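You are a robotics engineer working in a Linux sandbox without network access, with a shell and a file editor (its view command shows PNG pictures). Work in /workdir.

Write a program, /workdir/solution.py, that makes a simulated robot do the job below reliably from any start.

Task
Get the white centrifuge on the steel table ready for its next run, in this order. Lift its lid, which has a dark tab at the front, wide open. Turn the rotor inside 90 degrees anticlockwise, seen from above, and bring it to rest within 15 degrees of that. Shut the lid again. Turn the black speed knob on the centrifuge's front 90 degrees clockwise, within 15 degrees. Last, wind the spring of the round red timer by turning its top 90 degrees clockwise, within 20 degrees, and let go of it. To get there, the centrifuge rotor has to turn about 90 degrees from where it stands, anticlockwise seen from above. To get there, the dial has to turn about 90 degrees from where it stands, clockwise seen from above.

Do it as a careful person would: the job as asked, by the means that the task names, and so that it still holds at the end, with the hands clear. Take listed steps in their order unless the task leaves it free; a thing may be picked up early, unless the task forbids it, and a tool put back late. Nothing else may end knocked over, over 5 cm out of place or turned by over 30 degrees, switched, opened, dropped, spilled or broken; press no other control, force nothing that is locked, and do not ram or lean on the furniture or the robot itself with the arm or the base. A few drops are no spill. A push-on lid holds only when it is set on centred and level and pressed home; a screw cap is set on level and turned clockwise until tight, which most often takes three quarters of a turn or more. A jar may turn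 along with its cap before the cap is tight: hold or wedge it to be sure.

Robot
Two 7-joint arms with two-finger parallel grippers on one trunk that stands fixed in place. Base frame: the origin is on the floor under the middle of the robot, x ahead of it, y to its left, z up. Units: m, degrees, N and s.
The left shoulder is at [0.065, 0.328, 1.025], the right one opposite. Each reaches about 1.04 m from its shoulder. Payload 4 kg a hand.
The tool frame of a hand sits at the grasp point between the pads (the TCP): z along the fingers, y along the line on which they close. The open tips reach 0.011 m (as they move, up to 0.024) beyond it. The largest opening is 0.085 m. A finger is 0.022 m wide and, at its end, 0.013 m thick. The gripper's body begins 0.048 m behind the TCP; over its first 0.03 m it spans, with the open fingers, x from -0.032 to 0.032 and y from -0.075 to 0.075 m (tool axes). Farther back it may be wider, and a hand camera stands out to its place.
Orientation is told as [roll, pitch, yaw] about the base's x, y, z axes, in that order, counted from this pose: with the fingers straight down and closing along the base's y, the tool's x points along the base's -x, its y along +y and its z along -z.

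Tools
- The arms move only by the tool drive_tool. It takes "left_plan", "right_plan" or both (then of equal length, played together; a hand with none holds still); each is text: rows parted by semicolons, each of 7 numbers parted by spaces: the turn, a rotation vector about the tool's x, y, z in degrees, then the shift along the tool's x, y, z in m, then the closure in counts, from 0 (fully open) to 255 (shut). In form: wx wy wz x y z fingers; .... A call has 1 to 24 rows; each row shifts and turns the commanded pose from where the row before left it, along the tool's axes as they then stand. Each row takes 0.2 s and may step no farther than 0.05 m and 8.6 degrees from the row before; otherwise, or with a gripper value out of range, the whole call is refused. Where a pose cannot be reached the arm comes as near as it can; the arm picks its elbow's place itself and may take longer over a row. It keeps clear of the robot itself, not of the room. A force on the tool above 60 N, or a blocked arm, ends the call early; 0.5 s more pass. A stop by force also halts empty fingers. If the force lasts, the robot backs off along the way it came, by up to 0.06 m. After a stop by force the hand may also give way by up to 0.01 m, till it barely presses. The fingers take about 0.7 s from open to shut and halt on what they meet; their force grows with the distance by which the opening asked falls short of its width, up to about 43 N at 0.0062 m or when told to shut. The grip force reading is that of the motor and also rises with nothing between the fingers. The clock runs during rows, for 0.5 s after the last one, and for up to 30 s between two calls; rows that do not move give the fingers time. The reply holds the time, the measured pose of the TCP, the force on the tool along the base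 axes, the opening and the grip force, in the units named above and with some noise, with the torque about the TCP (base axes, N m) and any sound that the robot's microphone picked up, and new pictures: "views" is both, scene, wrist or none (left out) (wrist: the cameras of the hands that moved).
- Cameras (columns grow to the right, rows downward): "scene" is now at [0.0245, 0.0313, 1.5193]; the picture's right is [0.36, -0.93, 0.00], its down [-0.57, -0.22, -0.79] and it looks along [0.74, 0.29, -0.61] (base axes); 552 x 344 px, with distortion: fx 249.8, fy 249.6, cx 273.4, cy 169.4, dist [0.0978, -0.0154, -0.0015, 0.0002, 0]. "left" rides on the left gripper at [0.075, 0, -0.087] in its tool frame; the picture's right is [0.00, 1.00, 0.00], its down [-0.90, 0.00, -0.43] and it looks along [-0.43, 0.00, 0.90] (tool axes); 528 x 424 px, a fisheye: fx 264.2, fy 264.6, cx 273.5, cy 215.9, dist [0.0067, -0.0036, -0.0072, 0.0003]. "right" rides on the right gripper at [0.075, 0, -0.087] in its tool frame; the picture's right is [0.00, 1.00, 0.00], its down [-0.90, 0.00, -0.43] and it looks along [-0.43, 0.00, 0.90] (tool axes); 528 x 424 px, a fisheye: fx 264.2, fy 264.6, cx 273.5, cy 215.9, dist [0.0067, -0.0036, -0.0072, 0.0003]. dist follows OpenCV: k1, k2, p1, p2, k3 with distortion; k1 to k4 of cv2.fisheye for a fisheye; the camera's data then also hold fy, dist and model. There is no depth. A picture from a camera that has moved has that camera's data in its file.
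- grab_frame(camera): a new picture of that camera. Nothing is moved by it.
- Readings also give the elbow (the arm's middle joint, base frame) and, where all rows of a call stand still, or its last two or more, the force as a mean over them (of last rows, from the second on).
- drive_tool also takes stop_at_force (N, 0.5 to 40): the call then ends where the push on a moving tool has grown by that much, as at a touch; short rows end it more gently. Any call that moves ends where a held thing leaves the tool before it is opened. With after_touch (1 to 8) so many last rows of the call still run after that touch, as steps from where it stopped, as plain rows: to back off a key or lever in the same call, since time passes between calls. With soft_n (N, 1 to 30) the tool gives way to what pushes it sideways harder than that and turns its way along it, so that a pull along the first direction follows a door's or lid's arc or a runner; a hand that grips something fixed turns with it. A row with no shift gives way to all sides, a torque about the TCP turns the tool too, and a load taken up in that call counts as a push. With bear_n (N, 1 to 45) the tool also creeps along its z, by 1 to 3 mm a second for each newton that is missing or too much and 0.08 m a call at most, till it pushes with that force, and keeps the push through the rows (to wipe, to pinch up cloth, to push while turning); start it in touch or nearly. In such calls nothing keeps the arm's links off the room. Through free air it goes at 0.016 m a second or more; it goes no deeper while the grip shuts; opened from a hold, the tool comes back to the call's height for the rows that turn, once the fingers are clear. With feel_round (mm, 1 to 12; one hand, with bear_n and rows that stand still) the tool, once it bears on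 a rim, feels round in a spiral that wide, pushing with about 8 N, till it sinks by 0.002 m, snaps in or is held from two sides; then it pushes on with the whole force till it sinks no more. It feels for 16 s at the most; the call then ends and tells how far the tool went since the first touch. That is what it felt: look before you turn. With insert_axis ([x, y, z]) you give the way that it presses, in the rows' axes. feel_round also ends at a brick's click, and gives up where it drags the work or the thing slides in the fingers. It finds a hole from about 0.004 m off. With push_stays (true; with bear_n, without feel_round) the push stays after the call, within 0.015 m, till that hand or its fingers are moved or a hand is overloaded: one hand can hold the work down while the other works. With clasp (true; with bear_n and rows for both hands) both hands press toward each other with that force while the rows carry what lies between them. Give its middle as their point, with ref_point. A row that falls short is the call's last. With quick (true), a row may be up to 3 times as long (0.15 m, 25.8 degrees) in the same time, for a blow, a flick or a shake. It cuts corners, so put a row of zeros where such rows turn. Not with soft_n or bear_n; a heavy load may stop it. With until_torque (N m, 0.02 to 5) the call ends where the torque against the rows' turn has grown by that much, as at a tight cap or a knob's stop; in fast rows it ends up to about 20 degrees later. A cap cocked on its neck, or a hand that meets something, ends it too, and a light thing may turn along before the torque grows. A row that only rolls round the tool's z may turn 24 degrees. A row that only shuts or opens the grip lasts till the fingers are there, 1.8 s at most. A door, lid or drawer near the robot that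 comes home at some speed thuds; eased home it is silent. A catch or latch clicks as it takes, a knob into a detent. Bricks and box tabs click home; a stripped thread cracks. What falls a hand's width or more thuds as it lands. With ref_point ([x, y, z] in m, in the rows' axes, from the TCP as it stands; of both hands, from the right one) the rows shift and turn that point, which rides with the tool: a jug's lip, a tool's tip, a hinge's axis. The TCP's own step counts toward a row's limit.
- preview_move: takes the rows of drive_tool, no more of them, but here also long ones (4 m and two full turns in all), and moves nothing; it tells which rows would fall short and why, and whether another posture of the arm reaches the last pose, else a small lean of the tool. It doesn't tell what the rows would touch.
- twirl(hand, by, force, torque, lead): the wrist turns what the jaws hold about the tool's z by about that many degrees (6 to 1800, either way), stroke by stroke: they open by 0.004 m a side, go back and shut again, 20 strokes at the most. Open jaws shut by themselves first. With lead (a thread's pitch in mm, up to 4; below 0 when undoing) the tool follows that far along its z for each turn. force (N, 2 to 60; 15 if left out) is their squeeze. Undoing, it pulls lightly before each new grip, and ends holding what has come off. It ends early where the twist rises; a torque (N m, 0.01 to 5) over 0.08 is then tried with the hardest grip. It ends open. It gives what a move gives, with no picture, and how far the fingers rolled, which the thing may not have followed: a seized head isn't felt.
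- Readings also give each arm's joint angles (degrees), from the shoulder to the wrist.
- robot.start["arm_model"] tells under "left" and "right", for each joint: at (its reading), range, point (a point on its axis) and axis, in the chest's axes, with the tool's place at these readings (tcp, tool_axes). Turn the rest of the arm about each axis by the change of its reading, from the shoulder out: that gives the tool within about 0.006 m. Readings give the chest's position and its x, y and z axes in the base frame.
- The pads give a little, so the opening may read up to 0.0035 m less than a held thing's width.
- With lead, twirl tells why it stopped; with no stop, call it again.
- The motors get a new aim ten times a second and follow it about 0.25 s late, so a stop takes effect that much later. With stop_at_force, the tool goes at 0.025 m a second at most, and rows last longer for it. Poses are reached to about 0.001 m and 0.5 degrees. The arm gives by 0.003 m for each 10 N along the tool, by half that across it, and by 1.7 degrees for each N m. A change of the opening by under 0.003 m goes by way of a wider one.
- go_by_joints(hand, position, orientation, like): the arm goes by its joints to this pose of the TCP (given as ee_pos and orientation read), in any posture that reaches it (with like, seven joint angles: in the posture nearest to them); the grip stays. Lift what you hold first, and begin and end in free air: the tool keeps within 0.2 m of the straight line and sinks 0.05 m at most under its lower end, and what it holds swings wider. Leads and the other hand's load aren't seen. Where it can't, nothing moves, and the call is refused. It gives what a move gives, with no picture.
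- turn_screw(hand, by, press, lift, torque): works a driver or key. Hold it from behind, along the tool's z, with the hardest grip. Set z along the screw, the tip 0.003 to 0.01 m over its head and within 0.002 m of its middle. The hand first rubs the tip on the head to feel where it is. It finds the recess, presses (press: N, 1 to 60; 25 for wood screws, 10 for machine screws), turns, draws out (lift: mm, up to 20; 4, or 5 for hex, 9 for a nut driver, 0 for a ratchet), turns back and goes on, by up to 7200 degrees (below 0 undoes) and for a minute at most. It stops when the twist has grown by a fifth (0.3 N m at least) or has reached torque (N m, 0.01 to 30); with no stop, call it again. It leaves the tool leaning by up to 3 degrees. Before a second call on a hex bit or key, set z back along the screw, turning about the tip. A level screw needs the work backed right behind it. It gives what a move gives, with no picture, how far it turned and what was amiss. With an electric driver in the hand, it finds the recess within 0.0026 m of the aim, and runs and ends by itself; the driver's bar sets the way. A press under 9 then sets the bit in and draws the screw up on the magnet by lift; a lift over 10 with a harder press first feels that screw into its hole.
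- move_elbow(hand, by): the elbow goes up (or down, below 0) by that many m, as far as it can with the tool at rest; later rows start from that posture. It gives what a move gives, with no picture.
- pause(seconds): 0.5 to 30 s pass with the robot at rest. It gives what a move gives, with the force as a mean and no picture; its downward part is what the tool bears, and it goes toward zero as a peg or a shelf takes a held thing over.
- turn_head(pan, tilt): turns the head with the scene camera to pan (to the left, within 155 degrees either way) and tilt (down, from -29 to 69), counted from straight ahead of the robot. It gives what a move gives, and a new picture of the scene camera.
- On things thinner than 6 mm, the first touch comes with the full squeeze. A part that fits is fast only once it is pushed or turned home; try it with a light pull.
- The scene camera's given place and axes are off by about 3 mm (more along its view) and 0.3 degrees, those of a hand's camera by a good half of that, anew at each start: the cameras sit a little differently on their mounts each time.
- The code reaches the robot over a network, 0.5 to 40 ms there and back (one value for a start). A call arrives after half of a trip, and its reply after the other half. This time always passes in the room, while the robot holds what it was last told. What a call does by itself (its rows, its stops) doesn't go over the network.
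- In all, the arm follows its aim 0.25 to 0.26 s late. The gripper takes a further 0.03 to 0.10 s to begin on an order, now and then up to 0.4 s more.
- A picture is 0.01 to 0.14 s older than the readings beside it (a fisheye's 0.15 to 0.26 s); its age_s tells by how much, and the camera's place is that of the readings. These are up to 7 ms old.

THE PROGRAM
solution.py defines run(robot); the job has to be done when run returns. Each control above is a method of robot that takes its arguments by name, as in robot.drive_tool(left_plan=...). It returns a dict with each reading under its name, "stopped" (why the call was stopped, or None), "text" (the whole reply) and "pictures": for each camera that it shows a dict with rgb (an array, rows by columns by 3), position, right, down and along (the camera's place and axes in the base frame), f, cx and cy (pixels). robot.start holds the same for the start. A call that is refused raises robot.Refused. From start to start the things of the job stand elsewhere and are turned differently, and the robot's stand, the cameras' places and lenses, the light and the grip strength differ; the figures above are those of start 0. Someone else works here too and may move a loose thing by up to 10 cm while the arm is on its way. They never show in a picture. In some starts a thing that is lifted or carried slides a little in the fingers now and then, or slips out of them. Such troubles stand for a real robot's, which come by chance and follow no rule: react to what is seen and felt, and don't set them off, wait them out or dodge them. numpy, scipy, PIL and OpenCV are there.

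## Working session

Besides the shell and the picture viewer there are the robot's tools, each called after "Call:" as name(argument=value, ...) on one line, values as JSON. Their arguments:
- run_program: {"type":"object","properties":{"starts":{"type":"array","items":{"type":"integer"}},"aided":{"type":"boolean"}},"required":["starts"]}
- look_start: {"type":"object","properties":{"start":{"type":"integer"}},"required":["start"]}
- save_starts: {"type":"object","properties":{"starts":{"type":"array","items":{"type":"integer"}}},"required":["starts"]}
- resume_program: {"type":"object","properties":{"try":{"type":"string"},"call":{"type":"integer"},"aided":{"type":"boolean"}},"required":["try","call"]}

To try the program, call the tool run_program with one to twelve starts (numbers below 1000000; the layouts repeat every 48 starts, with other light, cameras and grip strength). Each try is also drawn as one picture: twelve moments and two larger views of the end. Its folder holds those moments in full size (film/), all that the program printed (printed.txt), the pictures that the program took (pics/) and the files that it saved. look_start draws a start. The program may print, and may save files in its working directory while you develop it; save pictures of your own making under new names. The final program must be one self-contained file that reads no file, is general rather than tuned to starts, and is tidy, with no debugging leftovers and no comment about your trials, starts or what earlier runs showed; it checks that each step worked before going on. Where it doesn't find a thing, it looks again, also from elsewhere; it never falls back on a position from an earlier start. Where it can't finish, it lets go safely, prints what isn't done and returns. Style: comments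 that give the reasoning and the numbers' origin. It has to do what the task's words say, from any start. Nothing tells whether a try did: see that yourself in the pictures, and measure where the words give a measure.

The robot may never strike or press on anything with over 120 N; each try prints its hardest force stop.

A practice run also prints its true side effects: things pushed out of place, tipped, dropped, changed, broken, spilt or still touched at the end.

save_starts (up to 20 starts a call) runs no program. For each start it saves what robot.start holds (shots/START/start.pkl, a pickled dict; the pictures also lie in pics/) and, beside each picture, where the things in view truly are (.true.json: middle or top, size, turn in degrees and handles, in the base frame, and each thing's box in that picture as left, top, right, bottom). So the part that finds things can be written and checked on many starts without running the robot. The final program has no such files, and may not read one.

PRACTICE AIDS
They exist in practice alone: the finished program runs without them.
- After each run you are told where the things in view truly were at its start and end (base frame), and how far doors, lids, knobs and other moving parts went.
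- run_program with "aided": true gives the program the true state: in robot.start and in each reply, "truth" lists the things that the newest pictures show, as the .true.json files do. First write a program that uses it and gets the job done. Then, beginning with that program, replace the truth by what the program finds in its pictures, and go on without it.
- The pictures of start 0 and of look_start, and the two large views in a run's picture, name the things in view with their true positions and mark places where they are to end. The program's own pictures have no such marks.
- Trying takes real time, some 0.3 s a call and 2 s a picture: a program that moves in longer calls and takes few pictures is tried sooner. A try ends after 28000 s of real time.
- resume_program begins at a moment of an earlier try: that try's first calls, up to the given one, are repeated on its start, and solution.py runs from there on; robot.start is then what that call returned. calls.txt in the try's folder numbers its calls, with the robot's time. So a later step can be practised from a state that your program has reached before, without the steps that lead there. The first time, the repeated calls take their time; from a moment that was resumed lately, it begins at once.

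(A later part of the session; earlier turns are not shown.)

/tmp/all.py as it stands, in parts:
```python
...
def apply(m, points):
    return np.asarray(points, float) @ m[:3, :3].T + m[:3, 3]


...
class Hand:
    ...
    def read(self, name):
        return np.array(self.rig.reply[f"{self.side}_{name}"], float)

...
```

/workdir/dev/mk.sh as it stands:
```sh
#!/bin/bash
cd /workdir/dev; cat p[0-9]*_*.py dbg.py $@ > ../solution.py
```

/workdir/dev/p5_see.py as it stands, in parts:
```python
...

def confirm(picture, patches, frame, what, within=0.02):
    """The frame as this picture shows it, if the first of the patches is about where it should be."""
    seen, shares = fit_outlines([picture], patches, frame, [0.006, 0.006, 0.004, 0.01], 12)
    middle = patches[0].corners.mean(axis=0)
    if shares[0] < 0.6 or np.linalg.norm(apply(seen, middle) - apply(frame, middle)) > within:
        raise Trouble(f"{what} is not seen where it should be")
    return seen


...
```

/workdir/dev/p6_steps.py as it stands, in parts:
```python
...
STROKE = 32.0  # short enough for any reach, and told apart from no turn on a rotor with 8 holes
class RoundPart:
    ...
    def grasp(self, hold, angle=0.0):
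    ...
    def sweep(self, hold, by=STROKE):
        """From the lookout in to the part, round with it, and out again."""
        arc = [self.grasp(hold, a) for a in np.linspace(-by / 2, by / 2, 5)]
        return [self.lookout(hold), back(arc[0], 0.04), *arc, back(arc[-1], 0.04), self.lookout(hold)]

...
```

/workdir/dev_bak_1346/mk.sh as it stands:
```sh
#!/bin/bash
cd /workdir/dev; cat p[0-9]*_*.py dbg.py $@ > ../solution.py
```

```bash
cd /workdir/dev && cat p6_steps.py p7_job.py
```

```text
# ---------------------------------------------------------------- the lid
# No arm reaches far enough to swing round with the lid, so a pinched tab would have to pivot in the
# pads, where it creeps and jams. Instead the lid rests on the finger tips by its own weight.

PRONG = 0.020      # an opening at which both tips fit under the 70 mm tab
FORK = 0.065       # an opening that takes the 26 mm lid at a skew, with room on both sides
ON_TAB = 0.009     # how far the tips go under the 14 mm tab


def prop(lid, pitch, lap=ON_TAB, width=PRONG):
    """The tool (centrifuge's frame), its fingers pitched up from level, with their tips bearing the
    lid at this angle, `lap` in from the tab's outer edge."""
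    slant = np.radians(lid + pitch)
    fingers = np.array([0, np.cos(slant), np.sin(slant)])
    up = np.cross(X, fingers)
    level = np.interp(lap, [ON_TAB, 0.024], [TAB_LOW[2], HINGE[2]])  # from the tab to the lid itself
    # Below a slant of 0 the tab's edge lies on the fingers' sides; above 90 their lower corners lead.
    level += lap * np.tan(min(slant, 0)) + 0.022 * min(fingers[1], 0)
    corner = np.array([0, TAB_LOW[1] + lap, level])
    return lid_turn(lid) @ tool_pose(corner - 0.011 * up - tip_reach(width) * fingers, fingers, up)


def fork(lid, side, camera, top, bottom, hook):
    """The tool (centrifuge's frame) with the lid loose between its fingers, the near tip bearing it.
    The hand comes from the left (side -1) or the right, at the (slew, pitch) `top` while the lid is up
    and `bottom` when it is down, and rolls with the lid. Up, the far finger reaches 14 mm round the
    side edge, `hook` from the corner. Lower down, the near tip goes by the corner to the tab."""
    slew, pitch = np.interp(lid, [25, 73], [bottom[0], top[0]]), np.interp(lid, [10, 60], [bottom[1], top[1]])
    fingers = (lid_turn(-lid) @ turn(Z, side * slew) @ turn(X, pitch))[:3, 1]
    ahead, slant = unit(fingers * [1, 1, 0]), np.arcsin(fingers[2])
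    edge = np.array([side * (BODY[0] - 0.014), hook - BODY[1], HINGE[2]]) + FORK * np.sin(slant) * ahead
    corner = [side * (BODY[0] - 0.022), 0.022 - BODY[1], HINGE[2]]
    # Under the tab, its edge lies on the pad if the fingers slant down; else it lies on their tip.
    y = TAB_LOW[1] + ON_TAB - 0.011 * abs(ahead[0])
    tab = [0, y, TAB_LOW[2] + np.tan(min(slant, 0)) * ON_TAB / max(ahead[1], 0.3)]
    behind_tab = [side * 0.02, y + 0.018, HINGE[2] + np.tan(min(slant, 0)) * 0.013 / max(ahead[1], 0.3)]
    tip = [np.interp(lid, [28, 38, 56, 73], v) for v in zip(tab, behind_tab, corner, edge)]
    across = np.cross(ahead, Z)
    place = tip + np.cross(across, fingers) * FORK / 2 - tip_reach(FORK) * fingers
    return lid_turn(lid) @ tool_pose(place, fingers, camera * side * across)


def feel_lid(hand, bench, pitch):
    """A hand camera sits some mm off its given place, too much for the tab, the nut and the knob.
    A light touch of the open tips on the lid's top, and one on its front, take that out."""
    axes = prop(0, pitch)[:3, :3]
    for edge, spot, way in ((-0.011, [0, -BODY[1] + 0.02, LID_TOP], -Z), (0.011, [0, -BODY[1], 0.178], Y)):
        corner = np.array([edge, 0, tip_reach(OPEN)])
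        far, near, beyond = (bench.frame @ pose(axes, spot + way * d - axes @ corner) for d in (-0.04, -0.01, 0.012))
        hand.drive([far, near])
        if hand.drive(beyond, speed=0.006, stop_at_force=2.5):
            raise Trouble("the lid is not felt where it is seen")
        bench.refine(bench.frame @ shift(way * ((bench.local(apply(hand.pose(), corner)) - spot) @ way)))
        hand.drive(far)


def swing_lid(hand, arc, speed):
    """Take the lid along the arc. It would slam if it were left half way, so a swing that is stopped
    is undone before the fingers leave."""
    if not hand.drive(arc[0], stop_at_force=10):
        raise Trouble("the fingers met something on their way to the lid")
    try:
        hand.drive(arc, speed=speed, spin=25)
    except Trouble:
        reached = int(np.argmin([distance(m, hand.aim) for m in arc]))
        hand.drive(arc[reached::-1], speed=0.03)
        raise


def open_lid(rig):
    bench, options = rig.bench, []
    if bench.lid == LID_OPEN:
        return
    lids = np.linspace(-1, LID_OPEN - 1.5, 21)  # from 5 mm under the tab to 7 mm short of the stop
    for low, high in itertools.product((-12, -25, -35, -45, -52, -60), (-30, -15, 0, 15)):
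        pitches = np.linspace(low, high, len(lids))
        # Once the fingers are steep enough to act as a ramp, their tips slide in under the lid itself.
        arc = [prop(lid, pitch, np.interp(lid + pitch, [60, 85], [ON_TAB, 0.024])) for lid, pitch in zip(lids, pitches)]
        poses = [back(prop(0, low, 0), 0.09), *arc, back(arc[-1], 0.09)]
        options.append(Option([bench.frame @ m for m in poses], 0.02 * abs(low + 25) + 0.01 * abs(high + 15),
                              [0, *lids, LID_OPEN], arc=arc, pitch=low))
    hand, option = rig.begin(options, "the lid's tab")
    hand.grip(OPEN)
    frame = find_machine([hand.look()], 0, bench.frame[2, 3])
    if frame is None or bench.follow(frame, FAR_ERROR):
        raise Trouble("the centrifuge is not where it was seen")
    bench.refine(frame)
    feel_lid(hand, bench, option.pitch)
    arc = [bench.frame @ m for m in option.arc]
    hand.drive(back(arc[0], 0.035), PRONG, rest=2)
    swing_lid(hand, arc, 0.09)
    bench.lid = LID_OPEN  # past the upright, it leans back to its stop
    hand.drive(hand.aim, rest=2)
    hand.drive(back(hand.aim, 0.09))
    hand.grip(OPEN)
    confirm(hand.look(), [RAISED_TAB], bench.frame, "the open lid's tab", 0.012)


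def shut_lid(rig):
    bench, options = rig.bench, []
    if bench.lid == 0:
        return
    tops = [(56, -12), (56, 3), (56, 15), (72, -12), (72, 3)]
    bottoms = [(0, -12), (0, -30), (0, -46), (20, -12), (20, -30), (20, -44), (35, -10), (35, -25), (35, -38)]
    for side, camera, top, bottom, hook in itertools.product((-1, 1), (-1, 1), tops, bottoms, (0.03, 0.13, 0.19)):
        first = LID_OPEN - np.degrees(0.009 / (HINGE[1] + BODY[1] - hook))  # the near tip 9 mm off the lid
        lids = [first, 90, 81, 73, 67, 62, 56, 50, 44, 38, 33, 28, 21, 14, 8, 2.5, -1.2]
        arc = [bench.frame @ fork(lid, side, camera, top, bottom, hook) for lid in lids]
        options.append(Option([back(arc[0], 0.09), *arc, back(arc[-1], 0.09)], 0.01 * abs(bottom[1] + 20) + 3 * hook,
                              [LID_OPEN, *lids[:-1], 0, 0], arc=arc))
    hand, option = rig.begin(options, "the lid's edge")
    hand.grip(FORK)
    frame = find_machine([hand.look(), rig.look("scene")], LID_OPEN, bench.frame[2, 3])
    if frame is not None and bench.follow(frame, FAR_ERROR):
        raise Trouble("the centrifuge has been moved")
    hand.drive(back(option.arc[0], 0.04))
    swing_lid(hand, option.arc[:-1], 0.07)
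    hand.drive(option.arc[-1], speed=0.008)  # eased home
    bench.lid = 0
    hand.drive(option.way[-1])
    hand.grip(OPEN)
    confirm(hand.look(), [TAB, WINDOW, DISPLAY, KNOB_PATCH], bench.frame, "the shut lid's tab", 0.01)


# ---------------------------------------------------------------- the three round parts

SQUEEZE = 0.007  # the opening asked falls this short of a thing's width: about the full grip force
STROKE = 32.0  # short enough for any reach, and told apart from no turn on a rotor with 8 holes


class RoundPart:
    """Something to be pinched and turned about its axis, stroke by stroke, with a look after each.
    Its frame has z along the axis, toward the hand, and its origin on the plane that the finger tips
    have to stay off. A hold is (tilt of the fingers from the axis, direction of that lean, +1 or -1
    for the camera toward that plane or toward the axis); the pads are parallel to the axis in all."""
    clear, press = 0.003, 0  # how far the tips stay off that plane; how hard the hand bears down (N)

    def __init__(self, rig):
        self.rig, self.bench = rig, rig.bench
        self.turned = 0.0   # anticlockwise, seen from the hand
        self.rolled = 0.0   # what the hand has done since the last look
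        self.last = None    # the marks at that look

    def grasp(self, hold, angle=0.0):
        tilt, lean, side = hold
        t = np.radians(tilt)
        fingers, outward = -np.array([np.sin(t), 0, np.cos(t)]), np.array([np.cos(t), 0, -np.sin(t)])
        # The pads' lowest corner is placed so that they cover most of the part, even if it is 3 mm off.
        corner = np.array([np.interp(tilt, [0, 20, 45, 90], [0.011, 0.004, 0.002, -0.007]), 0, self.clear])
        place = corner - 0.011 * outward - tip_reach(2 * self.radius) * fingers
        return self.frame() @ turn(Z, lean + angle) @ tool_pose(place, fingers, side * outward)

    def lookout(self, hold):
        return back(self.grasp(hold), 0.08)

    def sweep(self, hold, by=STROKE):
        """From the lookout in to the part, round with it, and out again."""
        arc = [self.grasp(hold, a) for a in np.linspace(-by / 2, by / 2, 5)]
        return [self.lookout(hold), back(arc[0], 0.04), *arc, back(arc[-1], 0.04), self.lookout(hold)]

    def room(self, way):
        return self.bench.hand_room(way, self.opening, without=self.touches)

    def options(self, way_of):
        """The holds for which way_of(hold) leaves the hand 5 mm of room; 18 mm is ample."""
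        options = []
        for hold in itertools.product(self.tilts, self.leans, self.sides):
            way = way_of(hold)
            room = self.room(way)
            if room > 0.005:
                options.append(Option(way, 150 * max(0.018 - room, 0) + self.cost(*hold), hold=hold))
        return options

    def cost(self, tilt, lean, side):
        return 0.02 * tilt

    def approach(self, way_of, ready=None):
        """Have a hand at the lookout, with a fresh look that leaves its way as planned. `ready` is the
        (hand, option) that is there already."""
        for _ in range(4):
            hand, option = ready or self.rig.begin(self.options(way_of), f"the {self.name}")
            if hand.width != self.opening:
                hand.grip(self.opening)
            marks = self.marks(hand.look())
            if self.last is not None:
                self.turned += self.followed(marks)
            self.last, self.rolled = marks, 0.0
            way = way_of(option.hold)
            if distance(way[0], option.way[0]) < 0.025 and self.room(way) > 0.002:
                return hand, option
            ready = None
        raise Trouble(f"the way to the {self.name} keeps changing")

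    def followed(self, marks):
        return turn_between(self.last, marks, self.rolled)

    def take(self, hand, grasp):
        hand.drive(back(grasp, 0.04))
        if not hand.drive(grasp, stop_at_force=8):
            if distance(hand.aim, grasp) < 0.008:
                self.clear += 0.003  # the plane is nearer than it was seen
            raise Trouble(f"the fingers met something on their way to the {self.name}")
        hand.grip(2 * self.radius - SQUEEZE)
        if not hand.holds():
            raise Trouble(f"the fingers missed the {self.name}")

    def leave(self, hand, lookout):
        hand.grip(self.opening)
        hand.drive(back(hand.aim, 0.04))
        hand.aim = hand.pose()  # bearing down shifts the commanded pose by an untold amount
        hand.drive(lookout)

    def stroke(self, hand, hold, by):
        _, _, *arc, _, lookout = self.sweep(hold, by)
        posture, gripped = hand.joints(), None
        try:
            self.take(hand, arc[0])
            gripped, bear = hand.pose(), {}
            if self.press:
                bear = dict(bear_n=self.press, insert_axis=(hand.aim[:3, :3].T @ -Z).tolist())
                arc = arc[:1] * 4 + arc  # a second for the push to build up
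            hand.drive(arc, spin=20, rest=3, **bear)  # the rows at rest bring the part to a stand
        finally:
            if gripped is not None:
                roll = Rotation.from_matrix(hand.pose()[:3, :3] @ gripped[:3, :3].T).as_rotvec(degrees=True)
                self.rolled = roll @ self.frame()[:3, 2]
            self.leave(hand, lookout)
        if np.abs(hand.joints() - posture).max() > 0.25:  # the elbow wanders from stroke to stroke
            hand.hop(posture)

    def turn(self):
        ready = None
        for _ in range(7):
            ready = hand, option = self.approach(self.sweep, ready)
            left = self.goal - self.turned
            if abs(left) < 5:
                return
            self.stroke(hand, option.hold, left / np.ceil(abs(left) / STROKE))
        raise Trouble(f"the {self.name} slips")

    def see_machine(self, picture, patches):
        """The machine's frame as this picture shows it. Within the camera's own error, the frame that
        was felt stays the better one to move by."""
        seen = confirm(picture, patches, self.bench.frame, f"the {self.name}")
        self.bench.follow(seen, NEAR_ERROR)
        return seen


class Rotor(RoundPart):
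    """Turned by the nut on its hub, which is 12 mm high and rounded on top, so the tips go right down
    to the hub. A pinch that is 1 mm off centre turns it a tenth more or less than the hand, so the
    measure is the eight tube holes alone."""
    name, goal, radius, opening, touches = "rotor", 90.0, NUT_RADIUS, 0.045, ("nut",)
    tilts, leans, sides = (0, 12, 22, 30, 36), range(0, 360, 20), (1, -1)
    clear = 0.001

    def frame(self):
        return self.bench.frame @ shift([0, 0, ROTOR_TOP])

    def marks(self, picture):
        """The holes' angle, up to 45 degrees: the phase of the thin dark rims round their circle."""
        thin = picture.dark - cv2.morphologyEx(np.nan_to_num(picture.dark, nan=9), cv2.MORPH_OPEN, np.ones((5, 5)))
        holes = [(radius, 0.112) for radius in np.arange(0.044, 0.058, 0.0005)]
        rims = unroll(picture, thin, self.see_machine(picture, [WELL_PATCH]), holes).mean(axis=0)
        rims = np.nan_to_num(rims - np.nanmean(rims))
        wave = rims @ np.exp(8j * np.radians(np.arange(360)))
        if not abs(wave) > 0.25 * np.abs(rims).sum():
            raise Trouble("the rotor's holes are not to be made out")
        return np.degrees(np.angle(wave)) / 8

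    def followed(self, marks):
        middle = 0.6 * self.rolled  # of all that it may have done, from not following to overshooting
        return middle + wrap(marks - self.last - middle, 45)


class Knob(RoundPart):
    """It sits too low for a level hand, so the fingers come from above. Its white pointer shows how
    far it has turned."""
    name, goal, radius, opening, touches = "speed knob", -90.0, KNOB_RADIUS, 0.040, ("knob",)
    tilts, leans, sides = (40, 47, 53, 58, 62, 65), range(-32, 33, 8), (-1,)
    axes = np.column_stack([Z, -X, -Y])

    def frame(self):
        return self.bench.frame @ pose(self.axes, [KNOB[0], -BODY[1], KNOB[2]])

    def marks(self, picture):
        face = self.see_machine(picture, [KNOB_PATCH, DISPLAY]) @ pose(self.axes, KNOB)
        pointer = [(radius, 0.003) for radius in (0.005, 0.006, 0.007, 0.008)]  # it stands proud of the rim
        return marks_of(unroll(picture, picture.dark, face, pointer), 4, 40)


class Timer(RoundPart):
    """It stands loose, and its own weight does not keep its base from turning along with the top;
    pressed on the table with 10 N it all but stays. It also runs back as it ticks, 6 degrees a
    minute, hence 4 degrees to spare.
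    The scale under its cap shows how far it has turned, to a camera that is low enough."""
    name, goal, radius, opening, touches = "timer", -94.0, 0.031, OPEN, ("timer",)
    tilts, leans, sides = (0, 15, 30, 38, 45, 55), range(0, 360, 20), (1, -1)
    press = 10

    def frame(self):
        return shift(self.bench.timer + [0, 0, 0.038])

    def lookout(self, hold):
        """High enough to clear the timer, wherever it may be put meanwhile."""
        tool = back(self.grasp(hold), 0.07)
        lowest = apply(tool, hand_skin(OPEN, 0.03))[:, 2].min() - self.bench.timer[2]
        return shift(Z * max(TIMER_TOP + 0.03 - lowest, 0)) @ tool

    def cost(self, tilt, lean, side):
        return 0.05 * abs(tilt - 42) + 2 * (side < 0)

    def marks(self, picture):
        place = find_timer(picture, self.bench)
        if place is None:
            self.bench.timer = None
            raise Trouble("the timer is not seen where it should be")
        facing = circle(1, 0, n=360) @ unit((picture.place - place) * [1, 1, 0]) > 0.6
        scale = unroll(picture, picture.dark, shift(place), [(self.radius, z) for z in np.linspace(0.040, 0.048, 9)])
        pointer = unroll(picture, picture.red, shift(place), [(self.radius, z) for z in (0.024, 0.026, 0.028)])
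        pointer = marks_of(np.where(facing, pointer, np.nan), 1, 10).mean(axis=0)
        return marks_of(np.where(facing, scale, np.nan), 1, 6), pointer, place

    def followed(self, marks):
        """The top's turn, less that of the base where its red pointer is in view."""
        if np.linalg.norm(marks[2] - self.last[2]) > 0.015:
            return self.rolled  # it has been moved, and so perhaps turned as a whole
        top = turn_between(self.last[0], marks[0], self.rolled)
        before, after = np.nan_to_num([self.last[1], marks[1]])
        if min(before.max(), after.max()) > 0.04:
            return top - wrap(np.argmax(after) - np.argmax(before))
        return top

    def slide(self, place):
        """Slide it over the table; it is never lifted, so it cannot fall."""
        def way_of(hold):
            there, grasp = shift(place - self.bench.timer), self.grasp(hold)
            return [self.lookout(hold), back(grasp, 0.04), grasp, there @ grasp, there @ back(grasp, 0.04),
                    there @ self.lookout(hold)]

        hand, option = self.approach(way_of)
        _, _, grasp, end, _, lookout = way_of(option.hold)
        try:
            self.take(hand, grasp)
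            hand.drive(end, speed=0.04)
        finally:
            self.leave(hand, lookout)
        self.marks(hand.look())
        if np.linalg.norm(self.bench.timer - place) > 0.02:
            raise Trouble("the timer has not gone where it was slid")


# ---------------------------------------------------------------- looking round

def aim_head(rig, point):
    to = point - rig.robot.start["pictures"]["scene"]["position"]
    rig.call("turn_head", pan=float(np.degrees(np.arctan2(to[1], to[0]))),
             tilt=float(np.clip(np.degrees(np.arctan2(-to[2], np.hypot(*to[:2]))), 0, 65)))


def look_all(rig):
    return [rig.hands[0].look(), rig.look("right"), rig.look("scene")]


def first_views(rig):
    """Ever wider looks, by moves that are safe before anything is known: the hands only go up."""
    yield [Picture(rig, camera, data) for camera, data in rig.robot.start["pictures"].items()]
    raised = [shift(0.14 * Z) @ hand.aim for hand in rig.hands]

    def tip_hands(pan):
        """Tipped forward, a hand's camera sees the bench over its fingers."""
        for hand, tool in zip(rig.hands, raised):
            with contextlib.suppress(Trouble):
                hand.drive(pose(hand.aim[:3, :3], tool[:3, 3]))
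                hand.drive(turn(Z, 0.6 * pan, tool[:3, 3]) @ turn(Y, -30, tool[:3, 3]) @ tool)

    tip_hands(0)
    yield look_all(rig)
    for pan in (0, 45, -45):
        tip_hands(pan)
        rig.call("turn_head", pan=pan, tilt=35)
        yield look_all(rig)


def later_views(rig):
    aim_head(rig, apply(rig.bench.frame, [0.1, 0, 0.15]))
    yield look_all(rig)
    for hand in rig.hands:
        hand.park()
    yield look_all(rig)


def find_bench(rig):
    for pictures in first_views(rig):
        for height in BENCH_HEIGHT + np.array([0, -0.03, 0.03]):
            frame = find_machine(pictures, 0, height)
            if frame is not None:
                rig.bench = Bench(frame)
                for picture in pictures:
                    rig.note_timer(picture)
                return
    raise Trouble("the centrifuge is not to be seen")


def hand_view(rig, tools):
    """A picture from whichever of these poses a hand reaches best."""
    options = [Option([tool], 0) for tool in tools if rig.bench.hand_room([tool], OPEN) > 0.05]
    hand, _ = rig.begin(options, "a view of the table")
    hand.grip(OPEN)
    return hand.look()


def take_stock(rig):
    """After trouble: see where the centrifuge is and whether its lid is up or down, first from afar
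    and then with a hand from close by."""
    bench = rig.bench

    def seen_in(pictures, error):
        for lid in MACHINE:
            frame = find_machine(pictures, lid, bench.frame[2, 3])
            if frame is not None:
                bench.lid = lid
                bench.follow(frame, error)
                return True
        return False

    if not any(seen_in(pictures, FAR_ERROR) for pictures in later_views(rig)):
        raise Trouble("the centrifuge is not to be seen")
    with contextlib.suppress(Trouble):
        tools = [bench.frame @ turn(Z, slew, -BODY[1] * Y) @ back(prop(0, pitch), 0.12)
                 for slew in (-30, -15, 0, 15, 30) for pitch in (-25, -40, -55)]
        seen_in([hand_view(rig, tools)], NEAR_ERROR)


def locate_timer(rig):
    """With the head if that will do; else a hand looks down beside, before and behind the machine."""
    bench = rig.bench
    if bench.timer is not None or any(bench.timer is not None for _ in later_views(rig)):
        return
    for spot in ([0.28, 0.05], [0.3, -0.22], [-0.05, -0.24], [-0.2, 0.05], [0.6, -0.24]):
        with contextlib.suppress(Trouble):
            hand_view(rig, [bench.home @ shift([*spot, 0]) @ turn(Z, lean) @ turn(Y, tilt) @ back(pose(TOOL_DOWN), 0.28)
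                            for lean in range(0, 360, 30) for tilt in (0, 20, 35)])
        if bench.timer is not None:
            return
    raise Trouble("the timer is not to be seen")


# ---------------------------------------------------------------- the job

class Job:
    """The steps in their order. Each can be taken up again where trouble has cut it short."""

    def __init__(self, rig):
        self.rig, self.bench = rig, rig.bench
        self.rotor, self.knob, self.timer = Rotor(rig), Knob(rig), Timer(rig)
        self.timer_home = None  # where the timer belongs, while it is slid aside
        self.steps = [lambda: open_lid(rig), self.turn_rotor, lambda: shut_lid(rig), self.turn_knob, self.wind_timer]

    def turn_rotor(self):
        open_lid(self.rig)
        self.rotor.turn()

    def place_aside(self):
        """The nearest place for the timer that leaves a hand room at the knob."""
        bench, knob, place = self.bench, self.knob, self.bench.timer
        rings = [circle(far, place, *bench.frame[:3, :2].T, n=12) for far in (0.04, 0.06, 0.08, 0.10, 0.13)]
        try:
            bench.timer = None
            for _, _, option, _ in self.rig.choose(knob.options(knob.sweep))[:3]:
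                way, bench.timer = knob.sweep(option.hold), None
                enough = min(knob.room(way) - 0.001, 0.015)
                for spot in np.vstack(rings):
                    bench.timer = spot
                    # In front of the machine, 25 mm from it, and 10 mm inside the table's edge.
                    if -0.257 < bench.local(spot)[1] < -0.2 and knob.room(way) > enough:
                        return spot
        finally:
            bench.timer = place
        raise Trouble("no arm has room at the speed knob")

    def turn_knob(self):
        if self.bench.timer is not None and not self.rig.choose(self.knob.options(self.knob.sweep)):
            aside = self.place_aside()
            if self.timer_home is None:
                self.timer_home = self.bench.timer
            self.timer.slide(aside)
        self.knob.turn()

    def wind_timer(self):
        locate_timer(self.rig)
        if self.timer_home is not None:
            self.timer.slide(self.timer_home)
            self.timer_home = None
        self.timer.turn()


def let_go(rig):
    """Open any hand that holds something, and draw back one that is close to anything."""
    for hand in rig.hands:
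        with contextlib.suppress(Trouble, rig.robot.Refused):
            hand.aim = hand.pose()
            if hand.holds():
                hand.grip(min(float(hand.read("grip_width")) + 0.02, OPEN))
            if rig.bench.hand_room([hand.aim], hand.width) < 0.025:
                hand.drive(back(hand.aim, 0.06), speed=0.05)


def go_home(rig):
    for hand in rig.hands:
        with contextlib.suppress(Trouble, rig.robot.Refused):
            if rig.bench.hand_room([hand.pose()], hand.width) < 0.12:
                hand.travel(hand.home)


STEPS = ["opening the lid", "turning the rotor", "shutting the lid", "turning the speed knob", "winding the timer"]


def run(robot):
    warnings.filterwarnings("ignore", "Gimbal lock")  # level fingers: any of the equal angles will do
    rig, done = Rig(robot), 0
    try:
        find_bench(rig)
        job = Job(rig)
        for name, step in zip(STEPS, job.steps):
            for tries_left in (3, 2, 1, 0):
                try:
                    step()
                    break
                except (Trouble, robot.Refused) as trouble:
                    print(f"While {name}: {trouble}")
                    let_go(rig)
                    if not tries_left:
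                        raise
                    take_stock(rig)
            done += 1
        print(f"Done: rotor {job.rotor.turned:.0f} degrees anticlockwise, speed knob {-job.knob.turned:.0f} and "
              f"timer {-job.timer.turned:.0f} degrees clockwise, lid shut.")
    except (Trouble, robot.Refused) as trouble:
        print(f"Given up ({trouble}). Not done: {', '.join(STEPS[done:])}.")
    if rig.bench is not None:
        go_home(rig)
```

```bash
cd /workdir/dev && cat dbg.py fault.py sum.py grips.py log.sh
```

```text
import pickle,time,warnings,builtins
_LOG=open('log.txt','w')
def log(*a): builtins.print(*a,file=_LOG,flush=True)
def print(*a): log(*a);builtins.print(*a)
warnings.filterwarnings('ignore')
np.set_printoptions(suppress=True,linewidth=200,precision=4)
def _truth(r):
    return {t['name'].split()[-1]:round(t['now'],1) for t in r.get('truth',[]) if 'now' in t and t['name'] in ('centrifuge lid','centrifuge rotor','centrifuge speed knob','dial')}|{'timer':(t['centre'][:2],t['yaw'],t['tilt']) for t in r.get('truth',[]) if t['name']=='lab timer'}
_call=Rig.call
def call(self,name,**a):
    try: r=_call(self,name,**a)
    except self.robot.Refused as e:
        log('REFUSED',name,e);raise
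    self.n=getattr(self,'n',0)+1
    h=a.get('hand') or ('left' if 'left_plan' in a else 'right' if 'right_plan' in a else None)
    extra=[l for l in r['text'].split('\n') if not l.startswith(('left_','right_','left joints','right joints','time_s','chest','head','pictures','truth','stops so'))]
    if name=='preview_move': log('#%d preview'%self.n,r['text'])
    elif h and self.bench is not None:
        H=[x for x in self.hands if x.side==h][0];Ri=self.bench.frame[:3,:3].T
        dq='' if 'like' not in a else 'dq%d'%np.abs(np.array(a['like'])-H.read('joint angles')).max()
        log('#%d %s %s t%.0f'%(self.n,name[:2],h[0],r['time_s']),(self.bench.local(H.read('ee_pos'))*1e3).round(1),'F',(Ri@H.read('contact_force')).round(1),'M',(Ri@H.read('wrist_torque')).round(2),'w%.1f g%.0f'%(H.read('grip_width')*1e3,H.read('gripper_force')),H.read('joint angles').round().astype(int).tolist(),dq,*extra,_truth(r) or '')
    elif name!='grab_frame': log('#%d'%self.n,name,a,*extra,_truth(r) or '')
    else:
        p=r['pictures'][a['camera']]
        pickle.dump(({**p,'camera':a['camera'],'reply':{k:v for k,v in self.reply.items() if k not in('pictures','truth','text')}},None if self.bench is None else self.bench.frame,r.get('truth')),open('s%03d.pkl'%self.n,'wb'));log('#%d snap'%self.n,a['camera'],_truth(r) or '')
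    return r
Rig.call=call
def true_bench(r):
    Th={t['name']:t for t in r['truth']}
    l=Th['centrifuge lid'];y=np.array(l['pivot'])-np.array(l['handles'][0]);yaw=round((np.degrees(np.arctan2(y[1],y[0]))-90)/45)*45
    R=turn(Z,yaw)[:3,:3]
    b=Bench(pose(R,Th['centrifuge']['centre'][:2]+[0.9] if 'centrifuge' in Th else np.array(l['pivot'])-R@HINGE))
    if 'dial' in Th: b.timer=np.array(Th['dial']['centre'][:2]+[0.9])
    return b
def view(cam,at,up=(0,0,1)):
    a=unit(np.array(at)-cam);u=np.array(up,float);u=unit(u-a*(a@u));d=-u;r=np.cross(d,a)
    Rc=np.c_[r,d,a];Rt=np.c_[[0,1,0],[-0.9035,0,-0.4286],[-0.4286,0,0.9035]]
    R=Rc@Rt.T;return pose(R,np.array(cam)-R@[0.075,0,-0.087])

_begin=Rig.begin
def _bg(s,o,what,hands=None):
    t=time.process_time();H,o2=_begin(s,o,what,hands);log('PLAN',what,H.side,getattr(o2,'hold',None) or [np.round(s.bench.frame[:3,:3].T@o2.way[i][:3,2],2) for i in (0,-1)],'%d options %.1fs cost %.1f'%(len(o),time.process_time()-t,o2.cost));return H,o2
Rig.begin=_bg
_park=Hand.park
def _pk(s): log('PLAN park',s.side);return _park(s)
Hand.park=_pk
_tb=turn_between
def turn_between(a,b,rolled):
    r=_tb(a,b,rolled)
    def lk(k):
        x=np.roll(a,k,axis=1);m=np.isfinite(x+b);return x[m]@b[m]/(np.linalg.norm(x[m])*np.linalg.norm(b[m])+1e-9)
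    A=round(rolled/2)+np.arange(-26,27);S=np.array([lk(k) for k in A]);far=np.abs(A-rolled)>12
    log('TURN rolled %.1f -> %.1f; best %d %.2f, far %.2f'%(rolled,r,A[S.argmax()],S.max(),S[far].max() if far.any() else 0));return r
_tf=Timer.followed
def _f2(s,m):
    r=_tf(s,m);log('TURN timer %.1f pointer %.3f %.3f'%(r,np.nanmax(s.last[1]),np.nanmax(m[1])));return r
Timer.followed=_f2
_rel=Bench.refine
def _r2(s,f):
    D=np.linalg.inv(s.frame)@f;log('RELOC',(D[:3,3]*1e3).round(1),'%.2f'%np.degrees(np.arctan2(D[1,0],D[0,0])),'->',f[:3,3],'%.2f'%np.degrees(np.arctan2(f[1,0],f[0,0])));_rel(s,f)
Bench.refine=_r2
_fo=Bench.follow
def _f3(s,f,e):
    D=np.linalg.inv(s.frame)@f;r=_fo(s,f,e)
    if r or e>0.01: log('FOLLOW' if r else 'follow',(D[:3,3]*1e3).round(1),'%.2f'%np.degrees(np.arctan2(D[1,0],D[0,0])),e)
    return r
Bench.follow=_f3
_rf=Rotor.followed
def _f4(s,m):
    r=_rf(s,m);log('TURN rolled %.1f -> %.1f; best %d 1.00, phase %.1f'%(s.rolled,r,round(r),m));return r
Rotor.followed=_f4
_once=set()
def once(k):
    if k in _once: return False
    _once.add(k);log('FAULT',k);return True
def nudge(b,x,y,a): b.frame=b.frame@shift([x,y,0])@turn(Z,a)
_ol=open_lid
def open_lid(rig):
    if once('tab'): nudge(rig.bench,0.06,-0.02,8)
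    _ol(rig)
_rt=RoundPart.turn
def _t2(s):
    if s.name=='rotor' and once('rotor'): nudge(s.bench,-0.025,-0.02,5)
    if s.name=='speed knob' and once('knob'): nudge(s.bench,0.01,-0.005,4)
    if s.name=='timer' and once('timer'): s.bench.timer=s.bench.timer+s.bench.frame[:3,:3]@[0.02,-0.075,0]
    _rt(s)
RoundPart.turn=_t2
_sl=shut_lid
def shut_lid(rig):
    if once('shut'): nudge(rig.bench,0.01,-0.045,-3)
    _sl(rig)
_st=RoundPart.stroke
def _s2(s,hand,hold,by):
    if s.name=='timer' and s.turned<-10 and once('timer2'): s.bench.timer=s.bench.timer+[0.025,0.025,0]
    _st(s,hand,hold,by)
RoundPart.stroke=_s2
import sys,re,glob,numpy as np
for d in sorted(glob.glob('/workdir/runs/%s_start*'%sys.argv[1]),key=lambda d:int(d.split('start')[-1])):
    L=open(d+'/log.txt').read().split('\n');out=[];ph='';mx={};turns={}
    for l in L:
        if l.startswith('PLAN') and 'park' not in l:
            ph=re.match(r"PLAN (?:the |a )(.*?) (left|right)",l);h=re.search(r'\((\d+), (-?\d+), (-?1)\)',l);ph=ph.group(1).replace("lid's ",'').replace('speed ','')+ph.group(2)[0].upper()+('(%s,%s,%s)'%h.groups() if h else '')
        m=re.search(r'F \[([^\]]*)\]',l)
        if m: mx[ph]=max(mx.get(ph,0),np.linalg.norm(np.array(m.group(1).split(),float)))
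        m=re.match(r'TURN rolled (\S+) -> (\S+); best (\S+) (\S+),',l)
        if m: turns.setdefault(ph,[]).append('%.0f/%s%s'%(abs(float(m.group(1))),m.group(3).lstrip('-'),'' if float(m.group(4))>0.6 else '?'))
        if re.search('FAULT|FOLLOW|thud|click|crack|REFUSED|While|Given|fall short|passed its|left the tool|out of reach|blocked',l): out.append(l[:40]+' .. '+l[-110:] if len(l)>150 else l)
        m=re.search(r'dq(\d+)',l)
        if m and int(m.group(1))>10: out.append('dq'+m.group(1))
    print(d.split('start')[-1],' '.join('%s %.0fN%s'%(k,v,' '+','.join(turns[k]) if k in turns else '') for k,v in mx.items()),*out,sep='\n    ' if out else ' ')
import sys,re,glob
for d in sorted(sum((glob.glob('/workdir/runs/%s_start*'%r) for r in sys.argv[1:]),[])):
    ph=None;G={}
    for l in open(d+'/log.txt'):
        m=re.match(r'PLAN the (rotor|speed knob|timer|lid)\S* ?\w* ?(\(.*?\))?',l)
        if m: ph=m.group(1)[0]+(m.group(2) or '').replace(' ','')
        m=re.search(r'w(\d+\.\d) g(\d+)',l)
        if m and ph and ph[0] in 'rs' and float(m.group(1))<30: G.setdefault(ph,[]).append('%s/%s'%m.groups())
    print(d.split('/')[-1][-11:],' | '.join(k+' '+' '.join(v[1::2]) for k,v in G.items()))
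#!/bin/bash
# log.sh file from to
sed -n "$2,$3p" $1/log.txt | grep -v -E 'snap|pause' | sed -e 's/the commanded pose.*{/{/' -e "s/'//g" -e 's/stopped in row/STOP/' -e 's/(left hand): the force on the tool//' -e 's/(right hand): the force on the tool//' | cut -c1-${4:-230}
```

```bash
cd /workdir/dev && cp -r /workdir/dev /workdir/dev_bak_$(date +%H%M) && python3 - <<'E'
import re
def sub(f,a,b):
    s=open(f).read();assert s.count(a)==1,(f,a,s.count(a));open(f,'w').write(s.replace(a,b))
sub('p5_see.py','def confirm(picture, patches, frame, what, within=0.02):\n    """The frame as this picture shows it, if the first of the patches is about where it should be."""',
 'def confirm(picture, patches, frame, what):\n    """The frame as this picture shows it, if the first of the patches is within 20 mm of its place."""')
sub('p5_see.py','apply(frame, middle)) > within:','apply(frame, middle)) > 0.02:')
sub('p6_steps.py','"the open lid\'s tab", 0.012)','"the open lid\'s tab")')
sub('p6_steps.py','"the shut lid\'s tab", 0.01)','"the shut lid\'s tab")')
sub('p6_steps.py','STROKE = 32.0  # short enough for any reach, and told apart from no turn on a rotor with 8 holes\n','')
sub('p6_steps.py','''    clear, press = 0.003, 0  # how far the tips stay off that plane; how hard the hand bears down (N)
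''','''    clear, press = 0.003, 0  # how far the tips stay off that plane; how hard the hand bears down (N)
    longest = 32.0           # a stroke, in degrees: a tilted hand has no room and no reach for more
''')
sub('p6_steps.py','''    def sweep(self, hold, by=STROKE):
        """From the lookout in to the part, round with it, and out again."""
        arc = [self.grasp(hold, a) for a in np.linspace(-by / 2, by / 2, 5)]''','''    def sweep(self, hold, by=None):
        """From the lookout in to the part, round with it, and out again."""
        arc = [self.grasp(hold, a) for a in np.linspace(-0.5, 0.5, 5) * (by or self.longest)]''')
sub('p6_steps.py','abs(left) / STROKE','abs(left) / self.longest')
sub('p6_steps.py','for _ in range(7):\n            ready','for _ in range(8):\n            ready')
sub('p6_steps.py','''    clear = 0.001

''','''    clear = 0.001
    longest = 24.0  # about half the 45 degrees between the holes, so that each look has one reading

''')
sub('p6_steps.py','middle = 0.6 * self.rolled  #','middle = 0.8 * self.rolled  #')
E
./mk.sh fault.py; grep -n "STROKE\|within" p*.py | head
```

```text
p5_see.py:58:        """How far along each normal, within `reach` px, the layer falls most steeply, and by how much."""
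p5_see.py:161:    """Pixels of the spots, a few cm in size, that stand out most on a level plane within reach."""
p5_see.py:199:    """The frame as this picture shows it, if the first of the patches is within 20 mm of its place."""
```

Call:
run_program(starts=[79,82,121])

```text
start 79: the program ran to its end; ended at 387 s after 289 calls; force stops 0; side effects: none; picture: runs/034_start79/film.png
truly, at the start (base frame, m): centrifuge lid middle [0.636, 0.141, 1.076], turned to -0.0 degrees (shut 0.0, open 100.0); centrifuge speed knob middle [0.552, 0.015, 0.932], turned to 0.0 degrees (shut 0.0, open 270.0); dial middle [0.663, -0.211, 0.948], turned to 0.0 degrees (shut 0.0, open 355.0); centrifuge middle [0.638, 0.143, 0.98], turned -45.0 degrees; lab timer middle [0.663, -0.211, 0.917], turned 158.0 degrees; centrifuge power button middle [0.594, -0.019, 0.926], slid to -0.0 (shut 0.0, open 0.002); centrifuge plug middle [0.805, 0.451, 1.1], turned -45.0 degrees; centrifuge cord middle [0.775, 0.385, 0.943]
truly, at the end (base frame, m): centrifuge lid middle [0.636, 0.141, 1.076], turned to -0.0 degrees (shut 0.0, open 100.0); centrifuge speed knob middle [0.552, 0.015, 0.932], turned to 90.4 degrees (shut 0.0, open 270.0); dial middle [0.665, -0.208, 0.948], turned to 81.7 degrees (shut 0.0, open 355.0); lab timer middle [0.665, -0.208, 0.917], turned 149.0 degrees; centrifuge power button middle [0.594, -0.019, 0.926], slid to -0.0 (shut 0.0, open 0.002)
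truly, parts that move: centrifuge lid turns from 0 (shut) to 100 (open) degrees: -0 at the start, -0 to 100 on the way, -0 at the end; centrifuge speed knob turns from 0 (shut) to 270 (open) degrees: 0 at the start, 0 to 90.4 on the way, 90.4 at the end; dial turns from 0 (shut) to 355 (open) degrees: 0 at the start, 0 to 83.2 on the way, 81.7 at the end; centrifuge power button slides from 0 (shut) to 2 (open) mm: -0 at the start, -0 to -0 on the way, -0 at the end; centrifuge rotor turns from 0 (shut) to 180 (open) degrees: 0 at the start, 0 to 90.1 on the way, 90.1 at the end; lab balance tare button slides from 0 (shut) to 2 (open) mm: -0 at the start, -0 to -0 on the way, -0 at the end
While opening the lid: the centrifuge is not where it was seen
While turning the rotor: the rotor is not seen where it should be
While shutting the lid: the centrifuge has been moved
While turning the speed knob: the speed knob is not seen where it should be
While winding the timer: the fingers met something on their way to the timer
Done: rotor 91 degrees anticlockwise, speed knob 88 and timer 93 degrees clockwise, lid shut.

start 82: the program ran to its end; ended at 418 s after 302 calls; force stops 0; side effects: none; picture: runs/034_start82/film.png
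truly, at the start (base frame, m): centrifuge lid middle [0.742, 0.176, 1.076], turned to -0.0 degrees (shut 0.0, open 100.0); centrifuge speed knob middle [0.658, 0.05, 0.932], turned to 0.0 degrees (shut 0.0, open 270.0); dial middle [0.87, -0.175, 0.948], turned to 0.0 degrees (shut 0.0, open 355.0); centrifuge middle [0.744, 0.178, 0.98], turned -45.0 degrees
truly, at the end (base frame, m): centrifuge lid middle [0.742, 0.176, 1.076], turned to -0.0 degrees (shut 0.0, open 100.0); centrifuge speed knob middle [0.658, 0.05, 0.932], turned to 90.2 degrees (shut 0.0, open 270.0); dial middle [0.873, -0.179, 0.948], turned to 86.8 degrees (shut 0.0, open 355.0)
truly, parts that move: centrifuge lid turns from 0 (shut) to 100 (open) degrees: -0 at the start, -0 to 100 on the way, -0 at the end; centrifuge speed knob turns from 0 (shut) to 270 (open) degrees: 0 at the start, 0 to 90.2 on the way, 90.2 at the end; dial turns from 0 (shut) to 355 (open) degrees: 0 at the start, 0 to 88.4 on the way, 86.8 at the end; centrifuge power button slides from 0 (shut) to 2 (open) mm: -0 at the start, -0 to -0 on the way, -0 at the end; centrifuge rotor turns from 0 (shut) to 180 (open) degrees: 0 at the start, 0 to 91.1 on the way, 91.1 at the end; lab balance tare button slides from 0 (shut) to 2 (open) mm: -0 at the start, -0 to -0 on the way, -0 at the end; lab balance side door slides from 0 (shut) to 108 (open) mm: 0 at the start, 0 to 0 on the way, 0 at the end
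While opening the lid: no arm has a clear way to the lid's tab
While turning the rotor: the rotor is not seen where it should be
While shutting the lid: the centrifuge has been moved
While turning the speed knob: the speed knob is not seen where it should be
While winding the timer: the fingers missed the timer
Done: rotor 91 degrees anticlockwise, speed knob 89 and timer 93 degrees clockwise, lid shut.

start 121: the program ran to its end; ended at 412 s after 298 calls; force stops 0; side effects: none; picture: runs/034_start121/film.png
truly, at the start (base frame, m): centrifuge lid middle [0.549, -0.4, 1.076], turned to -0.0 degrees (shut 0.0, open 100.0); centrifuge speed knob middle [0.401, -0.43, 0.932], turned to 0.0 degrees (shut 0.0, open 270.0); dial middle [0.513, -0.666, 0.948], turned to 0.0 degrees (shut 0.0, open 355.0); lab timer middle [0.513, -0.666, 0.917], turned -81.0 degrees
truly, at the end (base frame, m): centrifuge lid middle [0.549, -0.4, 1.076], turned to -0.0 degrees (shut 0.0, open 100.0); centrifuge speed knob middle [0.401, -0.43, 0.932], turned to 90.4 degrees (shut 0.0, open 270.0); dial middle [0.509, -0.666, 0.948], turned to 89.4 degrees (shut 0.0, open 355.0); lab timer middle [0.509, -0.666, 0.917], turned -83.0 degrees
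truly, parts that move: centrifuge lid turns from 0 (shut) to 100 (open) degrees: -0 at the start, -0 to 100 on the way, -0 at the end; centrifuge speed knob turns from 0 (shut) to 270 (open) degrees: 0 at the start, 0 to 90.4 on the way, 90.4 at the end; dial turns from 0 (shut) to 355 (open) degrees: 0 at the start, 0 to 91.4 on the way, 89.4 at the end; centrifuge rotor turns from 0 (shut) to 180 (open) degrees: -0 at the start, -1.3 to 89.7 on the way, 89.7 at the end; centrifuge power button slides from 0 (shut) to 2 (open) mm: -0 at the start, -0 to -0 on the way, -0 at the end; lab balance tare button slides from 0 (shut) to 2 (open) mm: -0 at the start, -0 to -0 on the way, -0 at the end; lab balance side door slides from 0 (shut) to 108 (open) mm: 0 at the start, 0 to 0 on the way, 0 at the end
While opening the lid: the centrifuge is not where it was seen
While turning the rotor: the rotor is not seen where it should be
While shutting the lid: the centrifuge has been moved
While turning the speed knob: the speed knob is not seen where it should be
While winding the timer: the fingers missed the timer
Done: rotor 90 degrees anticlockwise, speed knob 88 and timer 93 degrees clockwise, lid shut.
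```

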